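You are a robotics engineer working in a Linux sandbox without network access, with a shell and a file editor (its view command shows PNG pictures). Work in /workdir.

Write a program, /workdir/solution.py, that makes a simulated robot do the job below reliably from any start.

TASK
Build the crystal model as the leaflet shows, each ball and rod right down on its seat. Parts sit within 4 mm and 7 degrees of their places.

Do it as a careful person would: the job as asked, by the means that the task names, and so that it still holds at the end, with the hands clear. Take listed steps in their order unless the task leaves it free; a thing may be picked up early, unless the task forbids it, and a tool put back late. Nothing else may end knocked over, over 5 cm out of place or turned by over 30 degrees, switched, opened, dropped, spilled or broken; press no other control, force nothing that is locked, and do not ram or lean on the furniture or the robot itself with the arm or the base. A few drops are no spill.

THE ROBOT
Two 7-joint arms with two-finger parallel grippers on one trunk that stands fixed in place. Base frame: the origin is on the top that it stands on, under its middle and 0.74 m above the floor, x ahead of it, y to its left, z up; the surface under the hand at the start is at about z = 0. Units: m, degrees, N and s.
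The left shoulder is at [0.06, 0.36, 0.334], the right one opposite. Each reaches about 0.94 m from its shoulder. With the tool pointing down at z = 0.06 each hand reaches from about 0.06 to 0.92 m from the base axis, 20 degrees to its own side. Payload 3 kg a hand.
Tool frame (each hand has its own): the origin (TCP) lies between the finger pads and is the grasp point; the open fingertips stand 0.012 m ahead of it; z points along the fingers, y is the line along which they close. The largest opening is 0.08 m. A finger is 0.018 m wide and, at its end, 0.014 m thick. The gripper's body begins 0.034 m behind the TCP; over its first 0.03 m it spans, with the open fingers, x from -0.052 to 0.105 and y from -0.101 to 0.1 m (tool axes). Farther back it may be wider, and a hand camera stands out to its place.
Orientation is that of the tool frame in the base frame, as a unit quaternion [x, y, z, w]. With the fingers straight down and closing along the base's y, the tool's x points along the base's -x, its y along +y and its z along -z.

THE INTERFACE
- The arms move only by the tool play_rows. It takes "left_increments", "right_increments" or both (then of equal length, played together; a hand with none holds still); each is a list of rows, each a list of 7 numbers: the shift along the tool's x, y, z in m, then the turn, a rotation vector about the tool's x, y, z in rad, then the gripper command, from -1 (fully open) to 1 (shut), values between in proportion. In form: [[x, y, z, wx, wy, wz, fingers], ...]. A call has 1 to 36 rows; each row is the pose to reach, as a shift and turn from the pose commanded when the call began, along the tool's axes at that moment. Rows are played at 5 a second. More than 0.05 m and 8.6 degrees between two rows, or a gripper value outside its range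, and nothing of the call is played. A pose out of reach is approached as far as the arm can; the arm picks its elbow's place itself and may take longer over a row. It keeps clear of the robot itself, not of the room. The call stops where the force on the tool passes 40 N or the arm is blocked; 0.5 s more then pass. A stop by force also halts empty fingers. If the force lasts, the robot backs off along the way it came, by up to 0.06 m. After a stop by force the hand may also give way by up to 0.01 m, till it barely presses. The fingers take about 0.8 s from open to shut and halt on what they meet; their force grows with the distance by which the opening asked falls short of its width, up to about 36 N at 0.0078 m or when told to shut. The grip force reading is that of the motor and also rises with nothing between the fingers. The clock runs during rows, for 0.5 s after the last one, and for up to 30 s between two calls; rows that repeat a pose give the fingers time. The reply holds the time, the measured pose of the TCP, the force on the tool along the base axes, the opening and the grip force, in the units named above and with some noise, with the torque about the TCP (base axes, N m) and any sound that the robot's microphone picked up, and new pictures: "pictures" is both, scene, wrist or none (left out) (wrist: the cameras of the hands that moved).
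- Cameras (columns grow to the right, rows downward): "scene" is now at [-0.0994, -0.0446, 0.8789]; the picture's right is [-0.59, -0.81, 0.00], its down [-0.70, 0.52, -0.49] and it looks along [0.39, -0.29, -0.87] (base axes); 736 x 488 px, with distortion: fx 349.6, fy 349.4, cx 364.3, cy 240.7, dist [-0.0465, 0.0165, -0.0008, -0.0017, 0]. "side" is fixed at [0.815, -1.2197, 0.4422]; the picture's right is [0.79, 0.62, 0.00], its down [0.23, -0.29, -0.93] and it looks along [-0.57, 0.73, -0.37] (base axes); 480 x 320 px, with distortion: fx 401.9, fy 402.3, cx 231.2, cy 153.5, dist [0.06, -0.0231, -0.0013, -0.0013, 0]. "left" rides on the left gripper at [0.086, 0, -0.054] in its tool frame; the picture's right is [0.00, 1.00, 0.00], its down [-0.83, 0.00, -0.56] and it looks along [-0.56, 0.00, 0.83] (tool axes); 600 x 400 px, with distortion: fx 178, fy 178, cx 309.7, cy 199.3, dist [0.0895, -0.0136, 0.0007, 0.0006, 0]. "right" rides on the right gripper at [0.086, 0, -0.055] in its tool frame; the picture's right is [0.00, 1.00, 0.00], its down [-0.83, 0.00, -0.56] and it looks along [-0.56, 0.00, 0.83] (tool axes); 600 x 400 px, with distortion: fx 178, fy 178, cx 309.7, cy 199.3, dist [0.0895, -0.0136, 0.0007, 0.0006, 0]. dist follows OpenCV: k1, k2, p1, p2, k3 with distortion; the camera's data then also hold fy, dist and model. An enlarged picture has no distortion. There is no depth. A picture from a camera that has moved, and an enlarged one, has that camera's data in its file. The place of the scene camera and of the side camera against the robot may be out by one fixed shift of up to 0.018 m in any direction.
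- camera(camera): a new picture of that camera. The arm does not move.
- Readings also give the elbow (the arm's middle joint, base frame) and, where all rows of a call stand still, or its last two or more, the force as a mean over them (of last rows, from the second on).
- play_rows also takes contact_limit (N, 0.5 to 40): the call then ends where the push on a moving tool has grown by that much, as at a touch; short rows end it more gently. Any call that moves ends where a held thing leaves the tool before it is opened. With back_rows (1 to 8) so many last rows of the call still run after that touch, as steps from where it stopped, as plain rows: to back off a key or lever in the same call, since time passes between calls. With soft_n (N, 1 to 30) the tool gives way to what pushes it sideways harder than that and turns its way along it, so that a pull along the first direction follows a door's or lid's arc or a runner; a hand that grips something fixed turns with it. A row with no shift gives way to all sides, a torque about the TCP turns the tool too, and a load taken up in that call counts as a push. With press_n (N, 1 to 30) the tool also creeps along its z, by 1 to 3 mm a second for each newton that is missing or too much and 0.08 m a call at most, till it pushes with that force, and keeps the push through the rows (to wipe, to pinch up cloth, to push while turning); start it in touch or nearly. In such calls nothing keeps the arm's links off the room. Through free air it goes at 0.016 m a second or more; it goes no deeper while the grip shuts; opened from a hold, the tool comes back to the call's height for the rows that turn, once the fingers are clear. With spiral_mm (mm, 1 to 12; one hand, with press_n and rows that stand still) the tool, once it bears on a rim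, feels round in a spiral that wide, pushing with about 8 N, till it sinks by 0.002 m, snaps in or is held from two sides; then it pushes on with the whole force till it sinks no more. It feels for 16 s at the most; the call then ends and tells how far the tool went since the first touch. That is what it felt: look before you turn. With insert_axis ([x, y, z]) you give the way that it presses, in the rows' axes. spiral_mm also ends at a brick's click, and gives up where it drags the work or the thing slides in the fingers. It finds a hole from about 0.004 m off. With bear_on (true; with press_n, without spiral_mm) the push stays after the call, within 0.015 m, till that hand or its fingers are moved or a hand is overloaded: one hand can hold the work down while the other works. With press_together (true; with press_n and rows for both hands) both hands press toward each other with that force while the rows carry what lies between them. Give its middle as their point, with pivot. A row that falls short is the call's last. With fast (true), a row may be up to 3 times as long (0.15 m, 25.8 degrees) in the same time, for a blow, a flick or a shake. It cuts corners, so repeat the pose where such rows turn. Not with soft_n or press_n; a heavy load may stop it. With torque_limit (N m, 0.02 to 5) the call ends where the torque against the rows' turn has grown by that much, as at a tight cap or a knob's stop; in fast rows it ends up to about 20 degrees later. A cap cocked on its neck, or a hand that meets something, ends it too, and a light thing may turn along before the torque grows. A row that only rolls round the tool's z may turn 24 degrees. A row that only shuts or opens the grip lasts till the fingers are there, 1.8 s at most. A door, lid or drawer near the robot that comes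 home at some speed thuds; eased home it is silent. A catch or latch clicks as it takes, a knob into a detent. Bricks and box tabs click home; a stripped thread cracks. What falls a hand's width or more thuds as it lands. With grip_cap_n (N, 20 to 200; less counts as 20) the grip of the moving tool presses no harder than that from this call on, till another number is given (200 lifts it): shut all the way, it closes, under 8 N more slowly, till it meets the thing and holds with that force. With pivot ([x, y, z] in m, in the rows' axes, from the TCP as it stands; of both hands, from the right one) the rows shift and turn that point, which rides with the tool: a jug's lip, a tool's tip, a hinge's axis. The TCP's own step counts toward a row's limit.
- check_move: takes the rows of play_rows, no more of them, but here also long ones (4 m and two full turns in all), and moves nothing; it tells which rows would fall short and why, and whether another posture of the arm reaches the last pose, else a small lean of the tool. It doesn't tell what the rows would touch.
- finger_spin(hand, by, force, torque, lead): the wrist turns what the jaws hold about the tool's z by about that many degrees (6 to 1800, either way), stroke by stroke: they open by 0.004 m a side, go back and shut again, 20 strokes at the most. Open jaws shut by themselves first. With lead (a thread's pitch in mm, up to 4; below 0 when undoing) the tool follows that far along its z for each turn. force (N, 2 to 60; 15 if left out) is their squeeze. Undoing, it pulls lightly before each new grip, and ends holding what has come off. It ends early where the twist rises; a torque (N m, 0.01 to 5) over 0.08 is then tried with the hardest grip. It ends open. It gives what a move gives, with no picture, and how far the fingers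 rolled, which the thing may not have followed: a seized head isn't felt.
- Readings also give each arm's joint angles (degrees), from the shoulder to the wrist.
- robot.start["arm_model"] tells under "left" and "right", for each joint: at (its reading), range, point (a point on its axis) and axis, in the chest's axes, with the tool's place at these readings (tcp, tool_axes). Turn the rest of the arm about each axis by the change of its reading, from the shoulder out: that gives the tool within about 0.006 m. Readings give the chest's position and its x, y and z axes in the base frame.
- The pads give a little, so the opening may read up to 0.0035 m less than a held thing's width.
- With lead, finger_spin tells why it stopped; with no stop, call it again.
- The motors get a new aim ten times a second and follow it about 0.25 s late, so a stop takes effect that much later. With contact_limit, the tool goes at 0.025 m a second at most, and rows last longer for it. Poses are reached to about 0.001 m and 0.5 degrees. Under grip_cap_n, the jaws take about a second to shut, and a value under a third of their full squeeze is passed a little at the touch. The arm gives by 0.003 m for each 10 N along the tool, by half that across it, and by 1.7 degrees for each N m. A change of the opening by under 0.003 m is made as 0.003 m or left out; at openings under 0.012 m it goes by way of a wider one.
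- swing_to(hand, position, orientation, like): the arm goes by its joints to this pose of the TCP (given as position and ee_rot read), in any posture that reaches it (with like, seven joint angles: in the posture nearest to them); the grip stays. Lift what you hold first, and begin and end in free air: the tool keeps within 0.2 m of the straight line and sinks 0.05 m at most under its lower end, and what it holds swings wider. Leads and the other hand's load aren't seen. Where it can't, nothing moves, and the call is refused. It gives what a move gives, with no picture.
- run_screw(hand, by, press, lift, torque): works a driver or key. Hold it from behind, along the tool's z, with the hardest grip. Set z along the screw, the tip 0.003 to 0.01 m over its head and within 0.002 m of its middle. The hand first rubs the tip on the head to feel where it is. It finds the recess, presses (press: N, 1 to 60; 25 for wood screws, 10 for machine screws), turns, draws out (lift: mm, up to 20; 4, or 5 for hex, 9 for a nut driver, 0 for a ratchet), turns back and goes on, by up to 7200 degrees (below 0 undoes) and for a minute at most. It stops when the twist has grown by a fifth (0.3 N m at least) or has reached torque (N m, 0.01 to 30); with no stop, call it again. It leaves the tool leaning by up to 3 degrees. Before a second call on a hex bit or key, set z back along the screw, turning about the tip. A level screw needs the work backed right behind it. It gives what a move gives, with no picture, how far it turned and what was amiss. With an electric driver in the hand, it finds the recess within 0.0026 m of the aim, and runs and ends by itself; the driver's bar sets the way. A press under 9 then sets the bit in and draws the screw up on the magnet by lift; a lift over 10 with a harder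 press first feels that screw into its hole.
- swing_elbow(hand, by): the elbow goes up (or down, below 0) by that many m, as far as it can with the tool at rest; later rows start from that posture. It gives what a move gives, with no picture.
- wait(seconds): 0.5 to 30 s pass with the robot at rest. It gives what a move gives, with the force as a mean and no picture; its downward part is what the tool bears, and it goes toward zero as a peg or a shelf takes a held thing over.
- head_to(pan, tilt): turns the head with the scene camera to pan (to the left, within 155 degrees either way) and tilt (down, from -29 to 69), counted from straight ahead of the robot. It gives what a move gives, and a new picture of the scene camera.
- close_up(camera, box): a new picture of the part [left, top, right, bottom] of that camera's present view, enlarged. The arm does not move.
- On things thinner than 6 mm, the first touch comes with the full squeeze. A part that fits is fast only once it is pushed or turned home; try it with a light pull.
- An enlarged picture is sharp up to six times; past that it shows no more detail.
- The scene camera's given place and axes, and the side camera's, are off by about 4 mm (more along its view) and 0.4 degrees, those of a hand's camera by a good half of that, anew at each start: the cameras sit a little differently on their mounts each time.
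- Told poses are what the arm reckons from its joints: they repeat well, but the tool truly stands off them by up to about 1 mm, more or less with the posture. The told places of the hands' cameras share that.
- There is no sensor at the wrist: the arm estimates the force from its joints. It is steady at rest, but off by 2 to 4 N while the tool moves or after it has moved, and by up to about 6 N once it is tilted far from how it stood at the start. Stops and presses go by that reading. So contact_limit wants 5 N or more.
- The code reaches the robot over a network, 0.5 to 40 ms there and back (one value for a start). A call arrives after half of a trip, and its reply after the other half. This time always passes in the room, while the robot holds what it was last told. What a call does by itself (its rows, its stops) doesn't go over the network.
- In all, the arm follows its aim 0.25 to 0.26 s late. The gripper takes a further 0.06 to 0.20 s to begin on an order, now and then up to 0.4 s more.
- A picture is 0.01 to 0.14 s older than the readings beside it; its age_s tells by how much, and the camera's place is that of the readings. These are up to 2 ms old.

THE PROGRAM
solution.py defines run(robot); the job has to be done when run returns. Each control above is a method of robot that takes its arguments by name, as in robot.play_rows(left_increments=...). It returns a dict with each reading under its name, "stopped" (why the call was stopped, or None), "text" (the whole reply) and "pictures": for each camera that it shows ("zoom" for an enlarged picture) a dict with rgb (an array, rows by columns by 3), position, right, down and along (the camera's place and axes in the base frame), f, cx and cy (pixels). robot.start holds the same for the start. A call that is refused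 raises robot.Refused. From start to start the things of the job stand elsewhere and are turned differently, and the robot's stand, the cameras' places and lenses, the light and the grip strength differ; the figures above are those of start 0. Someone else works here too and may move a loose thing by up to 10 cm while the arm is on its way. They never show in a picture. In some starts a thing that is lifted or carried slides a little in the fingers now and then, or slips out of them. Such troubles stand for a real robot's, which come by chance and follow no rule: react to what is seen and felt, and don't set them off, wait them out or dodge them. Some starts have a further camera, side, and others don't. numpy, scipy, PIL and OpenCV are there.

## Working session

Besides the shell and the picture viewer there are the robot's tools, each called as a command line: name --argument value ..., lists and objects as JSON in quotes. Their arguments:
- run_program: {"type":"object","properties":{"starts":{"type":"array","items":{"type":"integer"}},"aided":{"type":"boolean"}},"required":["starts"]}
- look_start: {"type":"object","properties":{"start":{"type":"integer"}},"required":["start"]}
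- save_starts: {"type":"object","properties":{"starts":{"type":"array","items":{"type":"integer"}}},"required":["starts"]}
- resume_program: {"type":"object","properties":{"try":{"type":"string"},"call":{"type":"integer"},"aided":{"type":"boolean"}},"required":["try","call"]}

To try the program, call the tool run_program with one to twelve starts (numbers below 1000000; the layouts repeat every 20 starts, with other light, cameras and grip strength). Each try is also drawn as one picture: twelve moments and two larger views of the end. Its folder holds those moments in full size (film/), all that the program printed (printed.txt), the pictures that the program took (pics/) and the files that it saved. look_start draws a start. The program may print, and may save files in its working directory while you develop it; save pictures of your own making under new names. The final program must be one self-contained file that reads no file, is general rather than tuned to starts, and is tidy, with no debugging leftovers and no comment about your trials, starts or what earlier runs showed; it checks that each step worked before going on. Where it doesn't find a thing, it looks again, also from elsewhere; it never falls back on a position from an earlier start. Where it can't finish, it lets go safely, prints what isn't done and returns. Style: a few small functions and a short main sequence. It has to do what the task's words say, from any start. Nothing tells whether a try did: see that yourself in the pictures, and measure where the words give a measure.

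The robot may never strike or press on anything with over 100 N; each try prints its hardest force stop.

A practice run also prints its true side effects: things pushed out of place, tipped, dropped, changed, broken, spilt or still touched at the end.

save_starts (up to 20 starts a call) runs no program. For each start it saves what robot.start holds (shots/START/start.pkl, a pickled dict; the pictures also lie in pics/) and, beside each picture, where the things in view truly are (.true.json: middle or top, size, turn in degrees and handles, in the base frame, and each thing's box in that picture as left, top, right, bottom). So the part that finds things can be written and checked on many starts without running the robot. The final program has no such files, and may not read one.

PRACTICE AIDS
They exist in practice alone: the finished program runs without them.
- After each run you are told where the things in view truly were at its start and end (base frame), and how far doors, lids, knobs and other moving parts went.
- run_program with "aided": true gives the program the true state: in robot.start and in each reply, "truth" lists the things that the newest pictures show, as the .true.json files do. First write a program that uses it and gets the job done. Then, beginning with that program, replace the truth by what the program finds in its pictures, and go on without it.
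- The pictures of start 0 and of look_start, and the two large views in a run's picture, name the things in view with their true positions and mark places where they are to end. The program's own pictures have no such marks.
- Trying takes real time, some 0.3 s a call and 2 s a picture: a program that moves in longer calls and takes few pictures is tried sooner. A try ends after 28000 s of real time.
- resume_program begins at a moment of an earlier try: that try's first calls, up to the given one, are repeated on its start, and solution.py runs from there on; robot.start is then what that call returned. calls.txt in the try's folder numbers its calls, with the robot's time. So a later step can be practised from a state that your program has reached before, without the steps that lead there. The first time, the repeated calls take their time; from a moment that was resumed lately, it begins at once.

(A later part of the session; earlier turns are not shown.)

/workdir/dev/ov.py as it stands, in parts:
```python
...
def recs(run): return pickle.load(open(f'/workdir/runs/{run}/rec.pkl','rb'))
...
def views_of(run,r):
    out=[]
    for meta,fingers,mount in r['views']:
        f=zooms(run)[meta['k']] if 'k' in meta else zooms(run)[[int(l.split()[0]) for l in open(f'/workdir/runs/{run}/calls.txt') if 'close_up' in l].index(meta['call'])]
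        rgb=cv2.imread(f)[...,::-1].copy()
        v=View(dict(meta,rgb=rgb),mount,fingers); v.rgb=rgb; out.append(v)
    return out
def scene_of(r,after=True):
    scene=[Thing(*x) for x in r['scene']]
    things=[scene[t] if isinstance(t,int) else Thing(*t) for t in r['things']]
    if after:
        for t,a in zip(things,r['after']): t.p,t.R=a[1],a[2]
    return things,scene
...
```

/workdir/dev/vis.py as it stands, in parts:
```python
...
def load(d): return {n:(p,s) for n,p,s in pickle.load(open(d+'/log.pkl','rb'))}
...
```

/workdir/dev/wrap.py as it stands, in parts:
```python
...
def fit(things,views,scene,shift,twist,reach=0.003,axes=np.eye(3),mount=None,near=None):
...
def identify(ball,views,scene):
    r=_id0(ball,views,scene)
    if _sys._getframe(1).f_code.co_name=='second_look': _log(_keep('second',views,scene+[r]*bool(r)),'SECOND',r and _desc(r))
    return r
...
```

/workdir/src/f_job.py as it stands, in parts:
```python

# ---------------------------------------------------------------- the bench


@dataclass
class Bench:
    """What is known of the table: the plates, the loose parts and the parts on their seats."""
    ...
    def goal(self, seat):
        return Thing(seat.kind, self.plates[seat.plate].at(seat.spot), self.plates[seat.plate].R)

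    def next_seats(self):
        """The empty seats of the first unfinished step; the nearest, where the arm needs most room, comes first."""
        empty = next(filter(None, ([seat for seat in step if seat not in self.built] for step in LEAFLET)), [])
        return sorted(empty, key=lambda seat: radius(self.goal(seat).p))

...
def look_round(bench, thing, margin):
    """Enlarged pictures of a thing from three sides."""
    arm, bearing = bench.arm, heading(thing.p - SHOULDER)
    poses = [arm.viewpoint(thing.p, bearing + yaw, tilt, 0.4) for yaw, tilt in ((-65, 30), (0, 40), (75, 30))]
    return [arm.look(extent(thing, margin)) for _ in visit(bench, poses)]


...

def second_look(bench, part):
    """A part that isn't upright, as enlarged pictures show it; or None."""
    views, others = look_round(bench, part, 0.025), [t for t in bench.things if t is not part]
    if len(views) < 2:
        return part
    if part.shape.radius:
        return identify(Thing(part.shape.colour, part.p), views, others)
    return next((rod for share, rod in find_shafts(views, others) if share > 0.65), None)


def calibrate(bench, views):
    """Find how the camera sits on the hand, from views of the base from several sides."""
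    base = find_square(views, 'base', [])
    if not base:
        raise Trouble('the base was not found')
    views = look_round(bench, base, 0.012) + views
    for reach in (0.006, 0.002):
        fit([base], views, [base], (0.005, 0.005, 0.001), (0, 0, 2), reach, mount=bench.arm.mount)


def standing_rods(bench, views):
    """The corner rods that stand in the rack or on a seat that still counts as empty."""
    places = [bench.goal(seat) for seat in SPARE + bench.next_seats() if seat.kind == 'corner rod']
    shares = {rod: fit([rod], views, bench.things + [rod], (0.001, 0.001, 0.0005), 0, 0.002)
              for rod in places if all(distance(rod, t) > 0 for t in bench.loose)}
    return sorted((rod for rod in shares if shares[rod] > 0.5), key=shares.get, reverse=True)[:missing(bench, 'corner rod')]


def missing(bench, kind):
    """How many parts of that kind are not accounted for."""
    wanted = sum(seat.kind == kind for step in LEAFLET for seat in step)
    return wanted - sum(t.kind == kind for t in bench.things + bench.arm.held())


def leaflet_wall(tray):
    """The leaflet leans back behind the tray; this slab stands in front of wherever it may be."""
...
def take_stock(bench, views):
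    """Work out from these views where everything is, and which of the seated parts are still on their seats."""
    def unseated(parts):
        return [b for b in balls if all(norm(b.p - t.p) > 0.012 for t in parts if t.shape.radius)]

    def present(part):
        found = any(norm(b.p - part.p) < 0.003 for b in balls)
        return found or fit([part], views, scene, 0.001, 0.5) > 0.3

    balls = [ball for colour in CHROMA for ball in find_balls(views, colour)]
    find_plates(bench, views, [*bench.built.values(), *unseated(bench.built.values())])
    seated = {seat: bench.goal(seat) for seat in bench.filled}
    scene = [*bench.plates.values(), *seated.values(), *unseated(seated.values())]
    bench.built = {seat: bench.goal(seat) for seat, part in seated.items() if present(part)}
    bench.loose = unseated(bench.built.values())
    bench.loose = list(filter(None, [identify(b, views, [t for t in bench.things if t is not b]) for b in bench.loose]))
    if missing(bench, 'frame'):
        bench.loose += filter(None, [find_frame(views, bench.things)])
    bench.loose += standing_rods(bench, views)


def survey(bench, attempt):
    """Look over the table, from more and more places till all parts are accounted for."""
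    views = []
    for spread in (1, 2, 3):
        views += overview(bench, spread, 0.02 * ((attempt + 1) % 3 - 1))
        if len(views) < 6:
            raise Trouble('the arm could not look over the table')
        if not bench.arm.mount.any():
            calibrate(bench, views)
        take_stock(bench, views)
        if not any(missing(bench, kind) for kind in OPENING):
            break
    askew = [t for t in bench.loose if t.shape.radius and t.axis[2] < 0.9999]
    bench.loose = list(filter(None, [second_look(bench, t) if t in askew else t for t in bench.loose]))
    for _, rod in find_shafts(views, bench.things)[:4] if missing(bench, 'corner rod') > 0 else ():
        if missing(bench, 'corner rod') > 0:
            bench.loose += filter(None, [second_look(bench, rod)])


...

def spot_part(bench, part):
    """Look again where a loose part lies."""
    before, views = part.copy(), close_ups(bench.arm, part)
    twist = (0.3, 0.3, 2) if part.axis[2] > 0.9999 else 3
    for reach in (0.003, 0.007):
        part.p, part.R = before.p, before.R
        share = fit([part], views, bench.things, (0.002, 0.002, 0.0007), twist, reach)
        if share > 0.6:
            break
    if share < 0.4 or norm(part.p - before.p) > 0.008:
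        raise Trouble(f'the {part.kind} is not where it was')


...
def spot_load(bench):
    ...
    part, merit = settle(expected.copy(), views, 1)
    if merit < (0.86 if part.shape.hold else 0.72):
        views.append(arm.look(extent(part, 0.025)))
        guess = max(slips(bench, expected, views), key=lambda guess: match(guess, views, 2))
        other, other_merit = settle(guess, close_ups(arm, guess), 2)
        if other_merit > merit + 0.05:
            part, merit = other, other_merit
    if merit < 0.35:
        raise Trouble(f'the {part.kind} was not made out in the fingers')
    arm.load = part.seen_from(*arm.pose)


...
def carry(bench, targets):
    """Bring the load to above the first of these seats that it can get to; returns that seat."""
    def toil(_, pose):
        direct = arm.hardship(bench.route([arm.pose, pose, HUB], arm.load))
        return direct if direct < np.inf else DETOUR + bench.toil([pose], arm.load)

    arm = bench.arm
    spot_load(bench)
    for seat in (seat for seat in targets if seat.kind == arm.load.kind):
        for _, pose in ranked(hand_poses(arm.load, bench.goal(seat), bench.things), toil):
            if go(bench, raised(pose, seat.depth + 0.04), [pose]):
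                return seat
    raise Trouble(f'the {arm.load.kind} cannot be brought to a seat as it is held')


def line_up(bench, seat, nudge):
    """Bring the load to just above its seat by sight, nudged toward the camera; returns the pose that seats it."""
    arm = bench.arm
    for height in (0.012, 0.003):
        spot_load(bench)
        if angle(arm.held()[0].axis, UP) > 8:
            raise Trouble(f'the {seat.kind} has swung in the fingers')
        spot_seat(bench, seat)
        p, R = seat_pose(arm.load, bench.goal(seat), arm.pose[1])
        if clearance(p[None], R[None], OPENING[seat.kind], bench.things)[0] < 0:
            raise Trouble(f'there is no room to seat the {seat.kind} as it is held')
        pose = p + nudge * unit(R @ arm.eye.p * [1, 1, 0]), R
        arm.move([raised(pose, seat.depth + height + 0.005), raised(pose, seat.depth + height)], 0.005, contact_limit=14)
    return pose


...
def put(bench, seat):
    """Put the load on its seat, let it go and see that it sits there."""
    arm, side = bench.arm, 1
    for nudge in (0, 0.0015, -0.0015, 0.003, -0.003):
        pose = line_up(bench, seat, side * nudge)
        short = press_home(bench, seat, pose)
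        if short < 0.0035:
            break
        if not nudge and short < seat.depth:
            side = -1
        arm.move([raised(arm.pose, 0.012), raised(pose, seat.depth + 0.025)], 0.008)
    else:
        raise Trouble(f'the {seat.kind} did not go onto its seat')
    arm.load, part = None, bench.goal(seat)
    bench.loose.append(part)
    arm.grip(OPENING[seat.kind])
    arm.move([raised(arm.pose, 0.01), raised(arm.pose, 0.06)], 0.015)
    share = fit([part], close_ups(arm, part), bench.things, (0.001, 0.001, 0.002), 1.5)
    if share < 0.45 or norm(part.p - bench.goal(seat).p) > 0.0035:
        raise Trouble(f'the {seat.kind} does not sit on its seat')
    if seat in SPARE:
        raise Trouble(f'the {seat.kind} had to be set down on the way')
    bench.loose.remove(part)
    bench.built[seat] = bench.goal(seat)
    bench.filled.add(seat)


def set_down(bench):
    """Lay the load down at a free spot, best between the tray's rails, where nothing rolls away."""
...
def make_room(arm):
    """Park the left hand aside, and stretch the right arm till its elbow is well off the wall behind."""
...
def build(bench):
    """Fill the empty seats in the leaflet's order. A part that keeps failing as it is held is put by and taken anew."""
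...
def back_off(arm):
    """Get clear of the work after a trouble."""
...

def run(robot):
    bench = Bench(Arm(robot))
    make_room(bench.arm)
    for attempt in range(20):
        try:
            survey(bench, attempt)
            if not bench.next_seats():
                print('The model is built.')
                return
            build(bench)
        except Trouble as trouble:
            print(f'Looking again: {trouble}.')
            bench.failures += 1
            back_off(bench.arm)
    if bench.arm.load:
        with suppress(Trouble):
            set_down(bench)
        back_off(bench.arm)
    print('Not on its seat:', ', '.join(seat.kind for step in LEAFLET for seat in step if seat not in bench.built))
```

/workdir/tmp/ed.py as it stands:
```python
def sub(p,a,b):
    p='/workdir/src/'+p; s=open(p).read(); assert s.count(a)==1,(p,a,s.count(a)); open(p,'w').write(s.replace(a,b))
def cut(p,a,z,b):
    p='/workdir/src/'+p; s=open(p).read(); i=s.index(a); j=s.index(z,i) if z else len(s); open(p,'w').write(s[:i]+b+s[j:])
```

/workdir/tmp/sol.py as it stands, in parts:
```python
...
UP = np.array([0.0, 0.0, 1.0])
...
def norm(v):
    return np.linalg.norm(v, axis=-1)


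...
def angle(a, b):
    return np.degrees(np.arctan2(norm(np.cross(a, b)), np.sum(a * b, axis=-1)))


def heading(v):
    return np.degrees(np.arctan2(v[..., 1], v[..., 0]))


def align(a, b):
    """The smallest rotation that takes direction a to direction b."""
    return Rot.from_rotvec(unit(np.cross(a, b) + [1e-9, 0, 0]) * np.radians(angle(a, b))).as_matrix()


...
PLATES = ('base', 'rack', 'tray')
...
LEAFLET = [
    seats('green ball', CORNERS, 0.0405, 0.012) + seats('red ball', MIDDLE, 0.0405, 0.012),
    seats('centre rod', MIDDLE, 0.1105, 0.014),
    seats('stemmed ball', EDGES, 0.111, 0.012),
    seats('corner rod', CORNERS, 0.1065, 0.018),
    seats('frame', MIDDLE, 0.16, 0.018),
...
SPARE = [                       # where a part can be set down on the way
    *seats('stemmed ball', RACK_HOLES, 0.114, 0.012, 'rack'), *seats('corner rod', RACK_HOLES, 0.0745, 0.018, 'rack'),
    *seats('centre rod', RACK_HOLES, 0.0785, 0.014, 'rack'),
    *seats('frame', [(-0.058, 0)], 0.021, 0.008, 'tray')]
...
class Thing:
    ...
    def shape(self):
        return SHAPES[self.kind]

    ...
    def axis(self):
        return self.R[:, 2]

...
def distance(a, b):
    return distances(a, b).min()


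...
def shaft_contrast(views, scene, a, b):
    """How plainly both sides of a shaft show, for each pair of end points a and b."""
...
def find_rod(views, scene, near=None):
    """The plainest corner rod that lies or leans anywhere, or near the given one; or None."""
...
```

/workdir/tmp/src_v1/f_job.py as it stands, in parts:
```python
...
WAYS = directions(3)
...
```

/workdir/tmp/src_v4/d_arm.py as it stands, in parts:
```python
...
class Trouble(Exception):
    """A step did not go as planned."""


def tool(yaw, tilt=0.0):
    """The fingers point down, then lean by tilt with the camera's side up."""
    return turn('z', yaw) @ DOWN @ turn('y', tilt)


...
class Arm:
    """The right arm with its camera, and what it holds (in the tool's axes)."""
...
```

View /workdir/tmp/a.png

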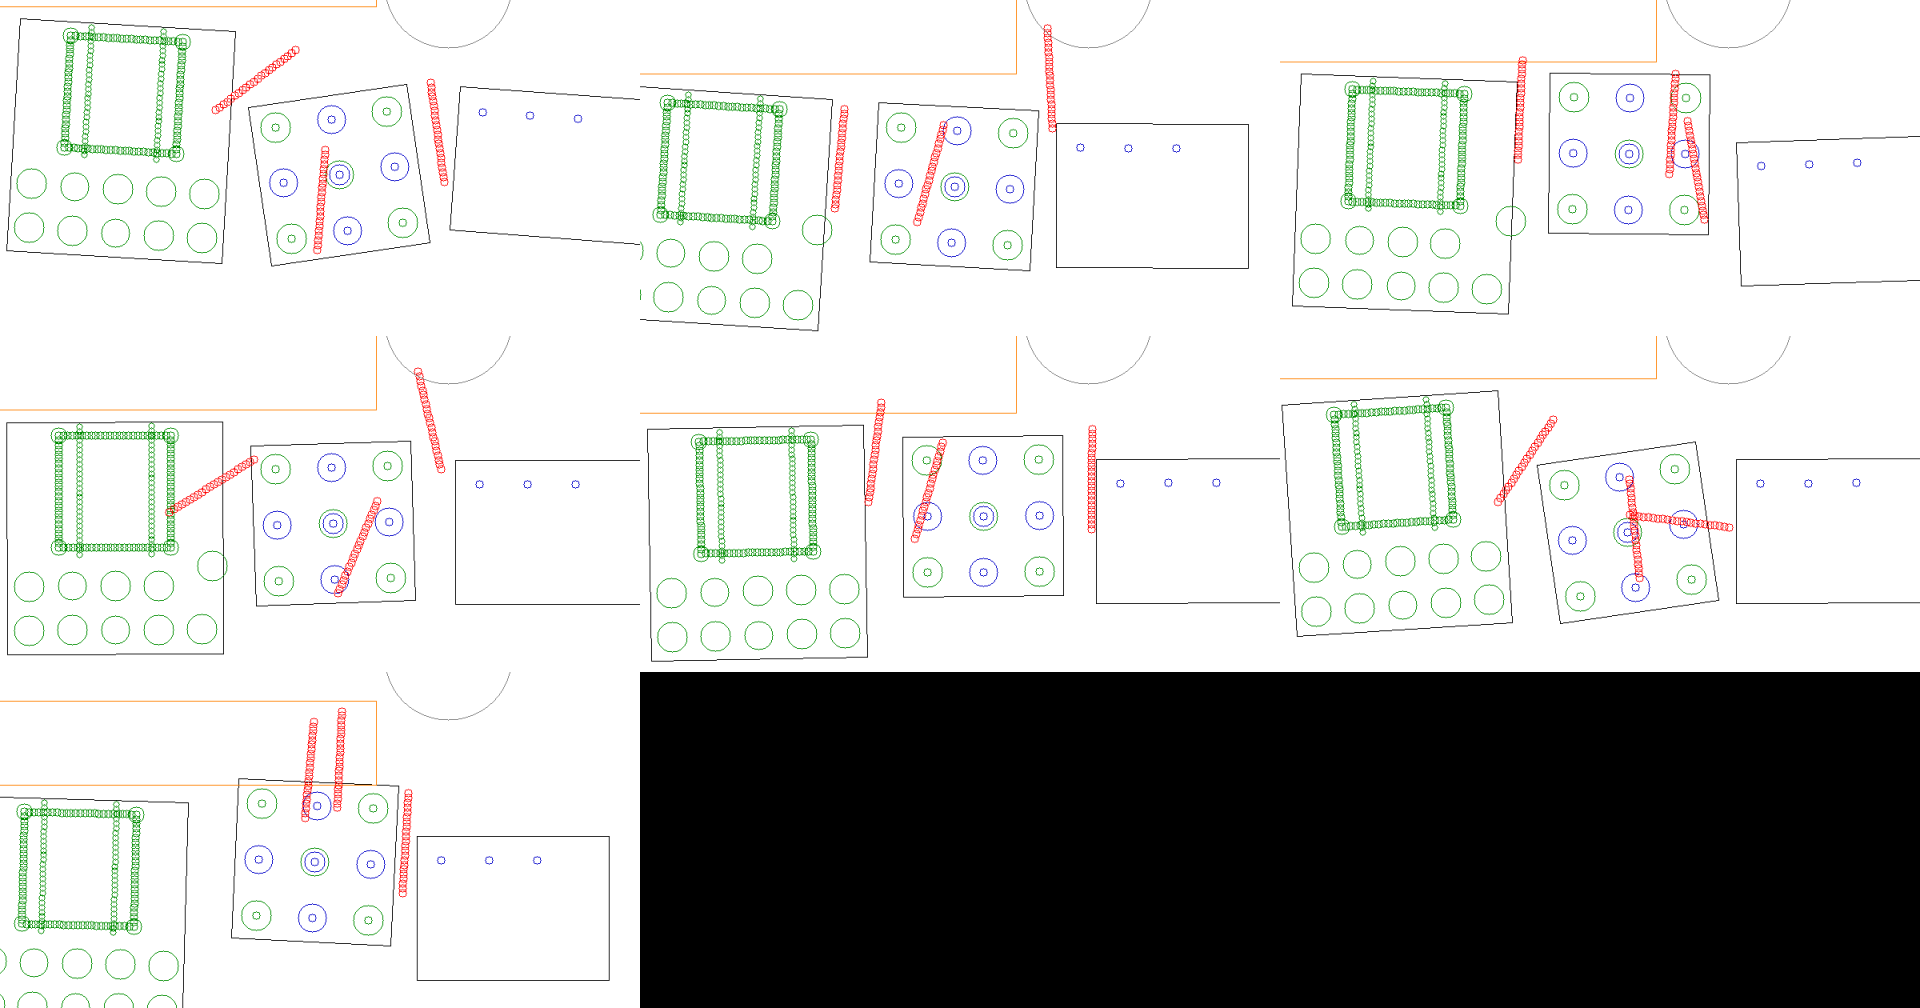

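```bash
cd /workdir; for d in runs/020_start{25,28,33,37,38} runs/016_start6 runs/017_start{9,11} runs/018_start0; do echo "== $d"; grep -n -B7 "TROUBLE.*slipped" $d/log.txt | grep -v "^--" | grep "play\|TOOK\|TROUBLE\|swing" | cut -c1-150 | tail -7; grep -A400 "TROUBLE.*slipped" $d/log.txt | grep -m2 "SECOND\|SHAFTS\|STOCK" | cut -c1-330; done
```

```text
== runs/020_start25
336-[ 456  566.2]   play 3  (265.5 -139.1 142.5) err (0.3 -0.1 0.1) F [0.8, -0.7, -0.2] gap 0.0241 q [ 70 -16 -23 167 -22  40 -23] elb [ 0.09 -0.39  0
337-[ 457  568.1]   play 7 10 (265.4 -139.4 116.9) err (0.2 -0.4 -0.5) F [1.3, 0.8, -0.5] gap 0.0241 q [ 70 -10 -23 167 -23  33 -22] elb [ 0.1  -0.36 
338-[ 458  569.3]   play 2  (265.4 -139.4 116.9) err (0.0 0.0 0.0) F [1.2, 0.8, -0.4] gap 0.01 q [ 70 -10 -23 167 -23  33 -22] elb [ 0.1  -0.36  0.66]
339-[ 459  571.2]   play 7  (265.0 -139.4 167.5) err (-0.4 0.0 0.6) tip (-0.4 -0.0 0.6) F [0.3, 0.0, -0.8] gap 0.01 q [ 71 -22 -23 166 -23  46 -22] el
340-[ 459  571.2] TOOK corner rod cpu 0.6 posture [ 0.3  47.1   0.17 42.9  -0.01  0.21  0.  ] load (-8.4 0.0 40.6) tilt 12 roll -0
342-[ 462  577.4]   play 31  (460.2 -528.1 379.9) err (0.2 1.9 -0.1) tip (0.4 2.3 -0.1) F [0.3, 0.3, 0.7] gap 0.0 q [ 36 -17 -51 120 -16  90  -8] elb 
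343:[ 462  577.4] TROUBLE in carry : the corner rod slipped out of the fingers
[ 487  602.1] #113 STOCK cpu 4.0 mount (0.0 1.6 1.2 3.3 1.5 4.1) missing {'corner rod': 1} built 11 []
[ 513  629.7] #114 STOCK cpu 8.4 mount (0.0 1.6 1.2 3.3 1.5 4.1) missing {'corner rod': 1} built 11 []
== runs/020_start28
326-[ 407  461.9]   swing_to 0  (459.5 -530.0 380.6)  F [-3.0, -0.6, 1.5] gap 0.024 q [ 22 -14 -39 120 -13  89 -12] elb [ 0.07 -0.41  0.66]  
327-[ 409  465.9]   play 17  (285.2 -310.2 177.6) err (-1.0 0.1 0.1) F [-1.8, 0.9, 1.0] gap 0.024 q [ 33 -34 -21 172 -18  59  -1] elb [-0.02 -0.44  0.
329-[ 412  467.2]   play 3  (286.6 -310.0 141.6) err (0.6 -0.3 -0.3) F [-1.6, -0.3, 1.6] gap 0.024 q [ 34 -26 -24 173 -20  50  -1] elb [ 0.02 -0.43  0
330-[ 413  468.9]   play 6 10 (286.3 -309.5 117.2) err (0.3 0.2 0.3) F [-1.1, 0.4, 2.0] gap 0.024 q [ 42 -20 -34 174 -24  44   2] elb [ 0.06 -0.42  0.
331-[ 414  470.2]   play 2  (286.2 -309.5 117.2) err (-0.1 0.0 0.0) F [-0.3, 0.7, 2.2] gap 0.01 q [ 42 -20 -33 174 -24  44   3] elb [ 0.06 -0.42  0.65
332-[ 415  472.2]   play 7  (285.4 -309.7 167.1) err (-0.8 -0.2 -0.1) tip (-0.5 -0.4 -0.1) F [-2.8, -0.1, 0.2] gap 0.0 q [ 40 -33 -29 172 -24  58   3]
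333:[ 415  472.2] TROUBLE in take : the corner rod slipped out of the fingers
[ 250  294.0] #66 STOCK cpu 6.0 mount (0.9 2.8 -3.4 5.5 0.6 2.3) missing {} built 7 []
[ 438  491.7] #121 STOCK cpu 4.4 mount (0.9 2.8 -3.4 5.5 0.6 2.3) missing {} built 12 []
== runs/020_start33
276-[ 350  402.6]   play 3  (278.2 -143.0 142.6) err (0.3 0.1 -0.2) F [0.2, -0.9, 2.1] gap 0.024 q [-16 -26  70 160  24  50 -40] elb [-0.03 -0.25  0.6
277-[ 351  404.3]   play 6 10 (278.2 -143.2 117.6) err (0.3 -0.1 -0.2) F [-0.2, -0.3, 2.8] gap 0.024 q [-23 -21  78 161  21  44 -37] elb [ 0.   -0.25 
278-[ 352  405.4]   play 2  (278.1 -143.2 117.6) err (-0.1 0.0 0.0) F [0.2, -0.3, 2.6] gap 0.0099 q [-23 -21  78 161  21  43 -38] elb [ 0.   -0.25  0.
279-[ 353  407.1]   play 6  (277.9 -143.6 167.4) err (-0.2 -0.4 -0.2) tip (-0.2 -0.4 -0.2) F [1.3, 0.3, 0.4] gap 0.0099 q [-10 -30  64 160  24  55 -42
280-[ 353  407.1] TOOK corner rod cpu 0.6 posture [ 0.31 44.8   0.17 25.67  0.    0.31 -0.  ] load (-12.1 0.0 39.8) tilt 18 roll 0
282-[ 356  409.1]   play 32  (371.1 -214.9 229.7) err (-88.9 315.1 -150.3) tip (-87.1 314.9 -150.3) F [0.0, 0.7, 0.4] gap 0.0 q [-28 -30  56 151  18  
283:[ 356  409.1] TROUBLE in carry : the corner rod slipped out of the fingers
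[ 379  428.2] #101 STOCK cpu 4.5 mount (0.6 -1.5 3.8 -3.4 -4.3 -0.2) missing {'corner rod': 1} built 10 []
[ 405  456.3] #102 STOCK cpu 8.9 mount (0.6 -1.5 3.8 -3.4 -4.3 -0.2) missing {'corner rod': 1} built 10 []
== runs/020_start37
282-[ 345  392.2]   play 3  (257.6 -193.5 141.5) err (0.2 -0.3 0.2) F [0.0, -0.3, -0.1] gap 0.0235 q [ 61 -24 -24 173 -21  43  -3] elb [ 0.06 -0.43  0
283-[ 346  394.2]   play 7 10 (257.1 -193.0 116.2) err (-0.3 0.2 -0.1) F [0.2, 0.0, -0.3] gap 0.0235 q [ 62 -17 -25 173 -20  36  -3] elb [ 0.08 -0.39 
284-[ 347  395.3]   play 2  (257.1 -193.1 116.2) err (0.0 -0.1 0.0) F [0.4, -0.1, -0.3] gap 0.0099 q [ 62 -17 -25 173 -20  36  -3] elb [ 0.08 -0.39  0
285-[ 348  397.2]   play 7  (256.8 -193.4 165.7) err (-0.3 -0.3 -0.5) tip (-0.4 -0.1 -0.5) F [0.0, 1.6, -1.0] gap 0.0099 q [ 62 -30 -24 172 -21  49  -
286-[ 348  397.2] TOOK corner rod cpu 0.6 posture [ 0.26 40.25  0.17 19.48 -0.    0.21 -0.  ] load (-8.2 0.0 41.0) tilt 12 roll -0
288-[ 351  399.7]   play 32  (358.0 -254.1 236.2) err (-102.0 275.9 -143.8) tip (-91.8 272.8 -144.6) F [-0.4, 0.2, 0.0] gap 0.0 q [ 51 -29 -29 157 -19
289:[ 351  399.7] TROUBLE in carry : the corner rod slipped out of the fingers
[ 376  423.3] #107 STOCK cpu 4.5 mount (2.8 2.7 -4.6 -0.6 -3.7 -0.9) missing {'corner rod': 1} built 11 []
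[ 402  451.8] #108 STOCK cpu 8.9 mount (2.8 2.7 -4.6 -0.6 -3.7 -0.9) missing {'corner rod': 1} built 11 []
== runs/020_start38
80-[ 103  144.4]   play 19  (428.9 -703.8 82.3) err (-0.1 0.3 -0.1) F [-0.4, -0.3, -0.2] gap 0.0485 q [-11  24 -29 132  15  33 -42] elb [ 0.24 -0.44  
82-[ 105  145.6]   play 3  (429.1 -703.5 57.8) err (-0.6 0.2 0.1) F [0.2, 0.7, -0.2] gap 0.0485 q [-13  27 -27 131  18  31 -44] elb [ 0.26 -0.44  0.58
83-[ 106  147.5]   play 7 10 (430.5 -704.0 33.0) err (0.8 -0.3 0.3) F [1.5, 0.5, -0.5] gap 0.0485 q [-16  31 -24 130  21  28 -46] elb [ 0.27 -0.45  0.
84-[ 107  149.1]   play 2  (430.6 -704.0 33.0) err (0.1 0.0 0.0) F [1.5, 0.4, -0.5] gap 0.0358 q [-16  31 -24 130  21  28 -46] elb [ 0.27 -0.45  0.57]
85-[ 108  150.4]   play 6  (430.0 -704.0 78.5) err (-0.6 0.0 -4.5) tip (-0.5 -0.0 -4.5) F [0.3, -0.8, -1.9] gap 0.012 q [-13  24 -28 132  16  33 -43] 
86:[ 108  150.4] TROUBLE in take : the green ball slipped out of the fingers
[ 131  169.9] #28 STOCK cpu 7.7 mount (0.5 -3.1 3.9 -0.3 -1.3 1.5) missing {} built 3 []
== runs/016_start6
83-[ 106  157.7]   play 3  (370.1 -877.6 57.6) err (0.0 0.0 0.2) F [-0.1, -1.6, 0.1] gap 0.0483 q [-68  34   9 114 -10  32 -52] elb [ 0.16 -0.58  0.55
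84-[ 107  159.7]   play 7 10 (370.3 -877.9 32.2) err (0.2 -0.3 -0.2) F [-0.7, -2.5, 0.3] gap 0.0483 q [-68  38   8 114 -11  29 -52] elb [ 0.17 -0.6   
85-[ 108  161.2]   play 2  (370.3 -877.9 32.3) err (0.0 0.0 0.1) F [-0.7, -2.5, 0.5] gap 0.0368 q [-68  38   8 114 -11  29 -52] elb [ 0.17 -0.6   0.53
86-[ 109  163.2]   play 7  (369.7 -878.4 82.0) err (-0.6 -0.5 -0.3) tip (-0.6 -0.5 -0.3) F [-0.5, -2.1, -0.6] gap 0.0368 q [-69  31  10 115  -9  34 -5
87-[ 109  163.2] TOOK green ball cpu 2.4 posture [  0.6  -59.15  59.15  -0.01  -0.    -0.  ] load (0.3 0.0 7.9) tilt -0 roll -0
89-[ 112  165.1]   play 30  (410.6 -798.1 100.6) err (25.8 -392.2 0.7) tip (25.2 -392.1 0.7) F [-0.5, -2.5, -1.5] gap 0.003 q [-67  24  15 125 -11  31
90:[ 112  165.1] TROUBLE in carry : the green ball slipped out of the fingers
[ 134  185.0] #29 STOCK cpu 14.4 mount (-0.5 1.0 -2.2 2.5 -2.0 -0.2) missing {} built 3 ['green ball (375.6 -784.1 27.1) tilt 80 head 73 true-est (0.4 0.1 -0.1) tilt 80']
[ 143  211.2] #30 SECOND green ball (375.9 -783.7 27.5) tilt 80 head 73 true-est (0.1 -0.3 -0.5) tilt 80
== runs/017_start9
220-[ 269  303.0]   play 3  (370.4 -349.8 130.2) err (0.4 0.2 -0.0) F [1.2, -1.7, 0.4] gap 0.0481 q [ 35 -18 -41 171 -28  25   1] elb [ 0.06 -0.43  0.
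221-[ 270  304.7]   play 6 10 (370.4 -350.0 104.8) err (0.4 -0.0 -0.4) F [-0.9, -0.1, 2.0] gap 0.0481 q [ 38 -10 -43 171 -24  18  -2] elb [ 0.1  -0.4 
222-[ 271  306.0]   play 2  (370.4 -350.0 104.8) err (0.0 0.0 0.0) F [-0.8, 0.0, 2.0] gap 0.0341 q [ 38 -10 -43 171 -24  18  -2] elb [ 0.1  -0.4   0.6
223-[ 272  307.8]   play 6  (369.5 -350.1 154.9) err (-0.9 -0.1 0.1) tip (-0.9 -0.1 0.1) F [0.7, -0.7, -2.2] gap 0.0341 q [ 33 -25 -40 170 -30  33   3
224-[ 272  307.8] TOOK stemmed ball cpu 1.5 posture [ 0.31  1.83 17.75 -0.    0.01  0.  ] load (0.3 0.0 2.6) tilt 0 roll -0
226-[ 276  313.1]   play 25  (304.6 -567.2 175.2) err (0.4 -0.2 8.7) tip (0.6 0.0 8.7) F [-1.4, 0.2, 0.2] gap 0.0 q [  0 -31 -50 168 -37  40  26] elb 
227:[ 276  313.1] TROUBLE in carry : the stemmed ball slipped out of the fingers
[ 300  335.5] #83 STOCK cpu 10.5 mount (-0.6 -0.5 -2.3 -5.9 -0.7 1.4) missing {} built 8 []
[ 666  688.3] #198 STOCK cpu 9.0 mount (-0.6 -0.5 -2.3 -5.9 -0.7 1.4) missing {} built 20 []
== runs/017_start11
546-[ 727  813.5]   play 3  (463.1 -935.5 57.8) err (0.1 0.4 0.5) F [-1.0, 1.0, 1.9] gap 0.05 q [ -48   47   -7   90   -2   41 -102] elb [ 0.24 -0.58 
547-[ 728  815.5]   play 7 10 (462.9 -936.3 32.0) err (-0.1 -0.4 -0.3) F [-0.9, -1.0, 1.6] gap 0.05 q [ -49   50   -6   89   -1   39 -102] elb [ 0.25 
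548-[ 729  817.5]   play 2  (463.0 -936.3 32.1) err (0.1 0.0 0.1) F [-0.8, -1.0, 1.8] gap 0.0362 q [ -49   50   -6   89   -1   39 -102] elb [ 0.25 -0.
549-[ 730  819.4]   play 7  (462.7 -936.4 81.8) err (-0.3 -0.1 -0.3) tip (-0.3 -0.1 -0.3) F [0.4, 0.7, 0.5] gap 0.0362 q [ -49   45   -6   91   -1   4
550-[ 730  819.4] TOOK green ball cpu 1.9 posture [  0.7  -55.06 105.16  -0.01   0.1   -0.  ] load (-0.3 0.0 7.8) tilt 6 roll -0
552-[ 733  820.8]   play 22  (463.3 -935.8 176.4) err (80.6 -300.5 -61.8) tip (80.6 -300.6 -61.8) F [-0.3, -0.9, 1.7] gap 0.0 q [ -48   36   -7   91  
553:[ 733  820.8] TROUBLE in carry : the green ball slipped out of the fingers
[ 699  763.3] #182 STOCK cpu 9.9 mount (0.2 -0.2 -3.2 2.3 2.1 2.2) missing {} built 18 []
[ 752  837.2] #193 STOCK cpu 6.7 mount (0.2 -0.2 -3.2 2.3 2.1 2.2) missing {'green ball': 3} built 17 []
== runs/018_start0
142-[ 181  221.1]   play 12  (311.7 -716.3 82.5) err (0.4 0.2 0.0) F [-1.4, 1.5, 0.5] gap 0.0496 q [  67  -23 -127  143  -37   34   22] elb [ 0.06 -0.
144-[ 183  222.3]   play 3  (309.4 -716.1 58.3) err (-0.1 0.1 0.4) F [-1.5, 0.6, 0.3] gap 0.0496 q [  71  -27 -132  142  -42   32   25] elb [ 0.05 -0.
145-[ 184  224.2]   play 7 10 (309.6 -716.6 32.7) err (0.1 -0.4 -0.2) F [0.5, 1.0, -0.1] gap 0.0496 q [  76  -31 -138  141  -47   30   29] elb [ 0.06 
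146-[ 185  225.9]   play 2  (309.6 -716.7 32.6) err (0.0 -0.1 -0.1) F [0.4, 1.8, 0.1] gap 0.0355 q [  75  -31 -138  141  -47   30   28] elb [ 0.06 -0.
147-[ 186  227.6]   play 7  (309.5 -716.1 82.4) err (-0.1 0.6 -0.2) tip (-0.1 0.7 -0.2) F [-0.8, -0.2, -0.3] gap 0.0004 q [  66  -23 -127  143  -37   
148:[ 186  227.6] TROUBLE in take : the green ball slipped out of the fingers
[ 212  261.7] #68 STOCK cpu 8.7 mount (-1.0 1.0 0.3 -3.8 -3.5 -5.9) missing {} built 3 []
[ 251  325.8] #73 STOCK cpu 11.9 mount (-1.0 1.0 0.3 -3.8 -3.5 -5.9) missing {} built 3 ['stemmed ball (298.4 -200.2 121.7) tilt 59 head -87 ']
```

```bash
cd /workdir/tmp; cat > e1.py <<'E'
from ed import *
cut('f_job.py','def second_look','def calibrate','''def second_look(bench, part):
    """A part that isn't upright, as enlarged pictures show it; or None."""
    views, others = look_round(bench, part, 0.025), [t for t in bench.things if t is not part]
    if len(views) < 2:
        return part
    return identify(Thing(part.shape.colour, part.p), views, others) if part.shape.radius else find_rod(views, others, part)


''')
cut('f_job.py','def standing_rods','def missing','''def standing_rods(bench, views):
    """The corner rods that stand, upright or a little aslant, in the rack or on a seat that still counts as empty."""
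    places = [bench.goal(seat) for seat in SPARE + bench.next_seats() if seat.kind == 'corner rod']
    ways, shares = WAYS[angle(WAYS, UP) < 11], {}
    for rod in (rod for rod in places if all(distance(rod, t) > 0 for t in bench.loose)):
        foot = rod.p - 0.058 * UP
        way = ways[shaft_contrast(views, bench.things, foot + 0.01 * ways, foot + 0.105 * ways).argmax()]
        aslant = Thing(rod.kind, foot + 0.058 * way, align(UP, way))
        upright, leaning = (fit([t], views, bench.things + [t], (0.001, 0.001, 0.0005), t is aslant, 0.002) for t in (rod, aslant))
        shares[rod if upright > leaning - 0.12 else aslant] = max(upright, leaning - 0.12)
    print([(round(s, 2), round(angle(t.axis, UP))) for t, s in shares.items()])
    return sorted((rod for rod in shares if shares[rod] > 0.5), key=shares.get, reverse=True)[:missing(bench, 'corner rod')]


''')
sub('f_job.py',"""    bench.loose += standing_rods(bench, views)
""","""    if missing(bench, 'corner rod'):
        bench.loose += standing_rods(bench, views)
    while missing(bench, 'corner rod') and (rod := find_rod(views, bench.things)):
        bench.loose.append(rod)
""")
cut('f_job.py',"    askew = [t for t in bench.loose","\n\n# ------","""    askew = [t for t in bench.loose if t.kind != 'frame' and t.axis[2] < (0.9999 if t.shape.radius else 0.95)]
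    bench.loose = list(filter(None, [second_look(bench, t) if t in askew else t for t in bench.loose]))
""")
sub('f_job.py',"""    spot_part(bench, part)
    hand =""","""    if part.kind != 'corner rod' or part.axis[2] > 0.95:        # a lying rod's outline is lost among its shadows
        spot_part(bench, part)
    hand =""")
sub('d_arm.py','''    """A step did not go as planned."""

''','''    """A step did not go as planned."""


class Misgrip(Trouble):
    """The trouble lies in how the load is held; the table is as it was."""

''')
for m in ("f'the {part.kind} was not made out in the fingers'","f'the {arm.load.kind} cannot be brought to a seat as it is held'","f'the {seat.kind} has swung in the fingers'","f'there is no room to seat the {seat.kind} as it is held'","f'the {seat.kind} did not go onto its seat'"):
    sub('f_job.py',f'Trouble({m})',f'Misgrip({m})')
cut('f_job.py','def run(robot)',None,'''def run(robot):
    bench, trouble = Bench(Arm(robot)), None
    make_room(bench.arm)
    for attempt in range(30):
        try:
            if not isinstance(trouble, Misgrip):
                survey(bench, attempt)
            if not bench.next_seats():
                print('The model is built.')
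                return
            trouble = None
            build(bench)
        except Trouble as error:
            print(f'Trying again: {error}.')
            trouble, bench.failures = error, bench.failures + 1
            back_off(bench.arm)
        if bench.failures > 7:
            break
    if bench.arm.load:
        with suppress(Trouble):
            set_down(bench)
        back_off(bench.arm)
    print('Not on its seat:', ', '.join(seat.kind for step in LEAFLET for seat in step if seat not in bench.built))
''')
E
python3 e1.py; cd ..; sed -i "s/^_wrap('find_shafts'.*$/_wrap('find_rod',lambda a,r,t:_log(_keep('shafts',a[0],a[1]+[r]*bool(r)),f'SHAFTS cpu {t:.1f}',r and _desc(r)))/" dev/wrap.py
cat > tmp/t57.py <<'E'
import sys; sys.path.insert(0,'/workdir/dev')
from ov import *
def d(x): return x and f'{(x.p*1e3).round(1)} t{angle(x.axis,UP):.0f} h{heading(x.axis):.0f}'
class A: 
    def held(s): return []
for arg in sys.argv[1:]:
    run,i=arg.split(':'); r=recs(run)[int(i)]; V=views_of(run,r)[:10]; sc=scene_of(r)[1]
    b=Bench(A(),{t.kind:t for t in sc if t.kind in PLATES+('leaflet',)})
    for st in LEAFLET:
        for seat in st:
            m=[t for t in sc if t.kind==seat.kind and norm(t.p-b.goal(seat).p)<.003]
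            if m: b.built[seat]=m[0]
    b.loose=[t for t in sc if t not in b.things and t.kind!='corner rod']
    t=time.time(); F=standing_rods(b,V); print(arg,f'{time.time()-t:.1f}s',[d(x) for x in F]); b.loose+=F
    while missing(b,'corner rod') and (rod:=find_rod(V,b.things)): b.loose.append(rod); print('   lying',d(rod))
E
python3 tmp/t57.py 021_start102:9 021_start107:9 021_start101:9 020_start37:107 020_start33:101 020_start25:113 020_start28:121 020_start19:2 020_start30:2 021_start100:2 020_start37:123 020_start33:139
```

```text
[(np.float64(0.8), 7), (np.float64(0.23), 0), (np.float64(0.05), 0), (np.float64(0.04), 0)]
021_start102:9 0.8s ['[ 260.  -364.6   75.5] t7 h135']
   lying [ 278.8 -670.3    5.5] t90 h175
   lying [ 178.  -407.7    6.8] t89 h3
   lying [ 297.5 -556.8   28. ] t90 h-15
[(np.float64(0.9), 0), (np.float64(0.2), 0), (np.float64(0.05), 6), (np.float64(0.13), 0)]
021_start107:9 0.9s ['[ 315.7 -368.4   75.1] t0 h0']
   lying [ 294.4 -413.2    6.3] t89 h-3
   lying [ 189.4 -495.4   21.4] t75 h-3
   lying [ 201.4 -533.3   22.9] t74 h-5
[(np.float64(0.15), 0), (np.float64(0.07), 0), (np.float64(0.08), 0), (np.float64(0.82), 0), (np.float64(0.02), 0)]
021_start101:9 1.0s ['[ 233.7 -137.8   75.6] t0 h0']
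   lying [ 245.2 -373.3    6.2] t89 h8
   lying [ 179.7 -599.6   11.1] t84 h-53
   lying [ 330.7 -518.2   27.6] t90 h-4
[(np.float64(0.89), 0), (np.float64(0.83), 0), (np.float64(0.12), 0), (np.float64(0.05), 0), (np.float64(0.24), 0), (np.float64(0.16), 0), (np.float64(0.1), 0), (np.float64(0.08), 0), (np.float64(0.2), 7), (np.float64(0.25), 11), (np.float64(0.25), 10), (np.float64(0.29), 0)]
020_start37:107 2.5s ['[ 253.5 -314.7   74.4] t0 h0', '[ 255.6 -254.9   74.8] t0 h0']
   lying [ 349.  -312.7   30.7] t90 h109
[(np.float64(0.85), 0), (np.float64(0.86), 0), (np.float64(0.88), 0), (np.float64(0.22), 0), (np.float64(0.12), 0), (np.float64(0.37), 0), (np.float64(0.04), 0), (np.float64(0.02), 0), (np.float64(0.04), 0), (np.float64(0.19), 0), (np.float64(0.19), 0), (np.float64(0.19), 0), (np.float64(0.23), 0)]
020_start33:101 2.6s ['[ 280.9 -203.8   75.5] t0 h0', '[ 283.8 -263.8   75.4] t0 h0', '[ 286.7 -323.9   75.6] t0 h0']
   lying [ 396.6 -241.1   31.6] t90 h-45
[(np.float64(0.81), 0), (np.float64(0.89), 0), (np.float64(0.14), 0), (np.float64(0.24), 0), (np.float64(0.06), 0), (np.float64(0.15), 0), (np.float64(0.09), 5), (np.float64(0.06), 0), (np.float64(0.05), 0), (np.float64(0.26), 0), (np.float64(0.23), 0), (np.float64(0.12), 4)]
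020_start25:113 2.2s ['[ 265.6 -259.8   74.8] t0 h0', '[ 265.6 -319.8   74.6] t0 h0']
[(np.float64(0.75), 0), (np.float64(0.81), 0), (np.float64(0.07), 0), (np.float64(0.08), 0), (np.float64(0.06), 0), (np.float64(0.07), 0), (np.float64(0.01), 0), (np.float64(0.0), 0), (np.float64(0.05), 0), (np.float64(0.21), 10), (np.float64(0.25), 0)]
020_start28:121 2.0s ['[ 285.4 -311.    75.3] t0 h0', '[ 286.1 -370.4   75.4] t0 h0']
[(np.float64(0.92), 0), (np.float64(0.94), 0), (np.float64(0.88), 0), (np.float64(0.9), 0)]
020_start19:2 0.8s ['[ 215.8 -259.8   74.1] t0 h0', '[ 215.7 -319.9   74. ] t0 h0', '[ 215.6 -140.    74. ] t0 h0', '[ 215.7 -200.    74.1] t0 h0']
[(np.float64(0.92), 0), (np.float64(0.88), 0), (np.float64(0.89), 0), (np.float64(0.91), 0)]
020_start30:2 0.8s ['[ 296.8 -374.3   74.2] t0 h0', '[ 296.8 -194.5   74.2] t0 h0', '[ 296.9 -254.5   74.1] t0 h0', '[ 296.8 -314.3   74.2] t0 h0']
[(np.float64(0.95), 0), (np.float64(0.89), 0), (np.float64(0.93), 0), (np.float64(0.89), 0)]
021_start100:2 0.6s ['[ 185.9 -327.1   74.1] t0 h0', '[ 181.5 -207.1   74.1] t0 h0', '[ 179.5 -147.    74.1] t0 h0', '[ 183.7 -267.1   74. ] t0 h0']
[(np.float64(0.83), 0), (np.float64(0.14), 0), (np.float64(0.08), 0), (np.float64(0.22), 0), (np.float64(0.24), 0), (np.float64(0.08), 0), (np.float64(0.14), 2), (np.float64(0.08), 0), (np.float64(0.14), 7), (np.float64(0.29), 0), (np.float64(0.24), 0), (np.float64(0.19), 0)]
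020_start37:123 2.4s ['[ 253.5 -314.5   74.6] t0 h0']
   lying [ 350.7 -316.8   33.3] t85 h109
[(np.float64(0.15), 0), (np.float64(0.06), 0), (np.float64(0.07), 0), (np.float64(0.13), 0), (np.float64(0.1), 0), (np.float64(0.31), 0), (np.float64(0.11), 0), (np.float64(0.0), 0), (np.float64(0.04), 0), (np.float64(0.22), 2)]
020_start33:139 2.1s []
   lying [ 396.  -240.9   32.5] t89 h-45
```

```bash
cd /workdir/tmp; cat > e1.py <<'E'
from ed import *
sub('f_job.py',"    print([(round(s, 2), round(angle(t.axis, UP))) for t, s in shares.items()])\n","")
sub('f_job.py',"    if missing(bench, 'corner rod'):\n","    if missing(bench, 'corner rod') > 0:\n")
sub('f_job.py',"    while missing(bench, 'corner rod') and","    while missing(bench, 'corner rod') > 0 and")
E
python3 e1.py; cd ..; cat tmp/t21.py; (H=1 timeout 550 python3 tmp/t21.py 0 1 2 3 4 5 6 7 8 9 > tmp/k1.txt 2>&1 &) ; H=1 timeout 550 python3 tmp/t21.py 10 11 12 13 14 15 16 17 18 19 > tmp/k2.txt 2>&1; sleep 5; cut -c1-260 tmp/k1.txt tmp/k2.txt
```

```text
# the whole job on a kinematic stand-in, with perfect sight
import os,sys; sys.path.insert(0,'tmp')
from t11 import *
import sol
class Fake:
    class Refused(Exception): pass
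    def __init__(s,k):
        s.start=pickle.load(open(f'shots/{k}/start.pkl','rb')); s.L=Linkage(s.start); s.q=np.radians([s.start['right_joint angles']]); s.st=dict(s.start); s.t=0; s.minx=1; s.sw=0; s.lsw=0; s.tl=0; s.H=[]; s.miss=0
        s.p=np.array(s.st['right_position']); s.R=Rot.from_quat(s.st['right_ee_rot']).as_matrix(); s.w=None
    def rep(s,stopped=None):
        s.st=dict(s.st,right_position=s.p,right_ee_rot=Rot.from_matrix(s.R).as_quat(),text='',stopped=stopped); s.st['right_joint angles']=np.degrees(s.q[0]); return s.st
    def play_rows(s,right_increments=None,contact_limit=None,**k):
        if right_increments is None: return s.rep()
        poses=[(s.p+s.R@r[:3],s.R@Rot.from_rotvec(r[3:6]).as_matrix()) for r in right_increments]
        for P in in_steps([(s.p,s.R)]+poses,0.008):
            s.q,w=s.L.step(s.q,*P); s.miss=max(s.miss,w[0]/1e3)
        s.p,s.R=poses[-1]; s.t+=.5+.2*len(poses); s.tl+=bool(s.w)*(.5+.2*len(poses)); f=right_increments[-1][6]; s.st['right_finger_gap']=max((1-f)*.04,s.w or 0); return s.rep()
    def check_move(s,**k): return {'text':'every row is in reach'}
    def swing_to(s,like,**k): s.q=np.radians([like]); s.p,s.R=HUB; s.sw+=1; s.lsw+=bool(s.w); s.t+=3; return s.rep()
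def spot_part(b,part): b.arm.robot.w=part.shape.width-.0015
sol.spot_part=spot_part; sol.spot_load=sol.spot_seat=lambda *a:None; sol.close_ups=lambda *a:[]; sol.fit=lambda *a,**k:1
def press(b,seat,pose): b.arm.move([pose],.004); b.arm.robot.H.append(f'{seat.kind[0]}{angle(pose[1][:,2],-UP):.0f}/{np.degrees(b.arm.robot.q[0,3]):.0f}'); b.arm.robot.w=None; return 0
sol.press_home=press
for k in map(int,sys.argv[1:]):
    b=bench_of(k); r=Fake(k); b.arm=Arm(r); b.filled=set(); b.failures=0; make_room(b.arm); r.miss=0; t0=time.time(); line=[]
    for spread in (1,2,3):
        b.arm.picture=lambda *a:0; line.append(str(len(overview(b,spread,0))//2))
    b.arm.look=lambda *a:0; line.append(str(len(look_round(b,b.plates['base'],.01)))); r.t=0
    for a in range(1 if os.environ.get("D") else 4):
        try: build(b); break
        except Trouble as e: line.append(f'[{len(b.built)}] {e}'); b.failures+=1; back_off(b.arm)
    print(k,f'cpu {time.time()-t0:.0f} t {r.t:.0f} held {r.tl:.0f} swings {r.sw} loaded {r.lsw} miss {r.miss*1e3:.1f} built {len(b.built)}',' '.join(line),*(r.H if os.environ.get('H') else ()),flush=True)
Traceback (most recent call last):
  File "/workdir/tmp/t21.py", line 25, in <module>
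    b=bench_of(k); r=Fake(k); b.arm=Arm(r); b.filled=set(); b.failures=0; make_room(b.arm); r.miss=0; t0=time.time(); line=[]
  File "/workdir/tmp/t11.py", line 5, in bench_of
    T=[Thing(*x) for x in SC[k]]; b=Bench(None)
       ^^^^^
NameError: name 'Thing' is not defined
10 cpu 43 t 515 held 320 swings 10 loaded 0 miss 0.7 built 20 5 6 5 3 g30/164 g0/167 r0/167 g0/162 g0/151 c6/166 s30/169 s12/169 s6/158 s0/159 c24/171 c18/160 c18/153 c24/138 f0/161 g24/168 g0/169 r0/169 g0/163 g6/147
11 cpu 44 t 513 held 322 swings 11 loaded 0 miss 0.6 built 20 5 6 5 3 g24/169 r0/167 g12/160 g0/162 g0/150 c0/169 s12/171 s12/169 s6/157 s0/159 c24/171 c18/159 c18/155 c18/141 f0/159 g24/168 r0/168 g6/164 g0/164 g6/146
12 cpu 46 t 514 held 326 swings 8 loaded 1 miss 1.0 built 20 5 6 5 3 g30/163 g0/165 r0/164 g0/158 g0/147 c12/157 s24/169 s6/169 s6/154 s35/128 c24/167 c18/154 c24/145 c24/131 f0/155 g18/168 g0/166 r0/165 g0/158 g0/147
13 cpu 41 t 511 held 317 swings 11 loaded 0 miss 0.9 built 20 5 6 5 3 g24/164 g12/170 r6/165 g0/158 g0/154 c6/167 s48/165 s0/169 s0/167 s0/159 c24/167 c18/166 c24/146 c24/140 f0/158 g18/170 g12/167 r0/168 g6/155 g6/152
14 cpu 47 t 515 held 315 swings 12 loaded 0 miss 0.9 built 20 5 6 5 3 g24/169 r0/167 g0/165 g0/164 g0/150 c12/160 s24/169 s12/171 s6/156 s0/159 c24/171 c24/150 c24/151 c42/134 f0/159 g18/172 r0/168 g0/166 g6/163 g6/146
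15 cpu 45 t 527 held 314 swings 13 loaded 0 miss 0.9 built 20 5 6 5 3 g48/164 g24/170 r24/167 g6/168 g0/165 c24/169 s54/168 s24/169 s12/169 s0/170 c42/169 c36/170 c24/159 c24/152 f0/170 g42/168 g24/169 r18/171 g6/169 g0/166
16 cpu 58 t 506 held 303 swings 12 loaded 0 miss 1.2 built 19 5 6 5 3 [19] no green ball was found that can be brought to its seat [19] no green ball was found that can be brought to its seat [19] no green ball was found that can be brought to its seat [19] no
17 cpu 41 t 535 held 310 swings 14 loaded 0 miss 0.7 built 20 5 6 5 3 g24/171 g18/168 r6/169 g0/161 g0/156 c12/166 s48/167 s6/170 s0/169 s0/162 c24/171 c30/170 c24/149 c60/146 f0/160 g24/171 g12/169 r0/171 g0/161 g0/156
18 cpu 38 t 471 held 309 swings 8 loaded 0 miss 1.3 built 20 5 6 5 3 g12/166 g0/161 r0/157 g0/150 g0/140 c6/154 s0/170 s6/162 s0/153 s0/147 c12/168 c18/151 c18/141 c24/127 f0/164 g6/170 g0/162 r0/159 g12/145 g12/139
19 cpu 51 t 567 held 322 swings 19 loaded 0 miss 1.5 built 20 5 6 5 3 g54/161 r24/169 g18/171 g18/167 g0/165 c24/168 s30/174 s42/168 s12/168 s6/170 c42/173 c24/167 c48/162 c36/156 f8/170 g54/166 r18/171 g18/169 g12/170 g6/162
```

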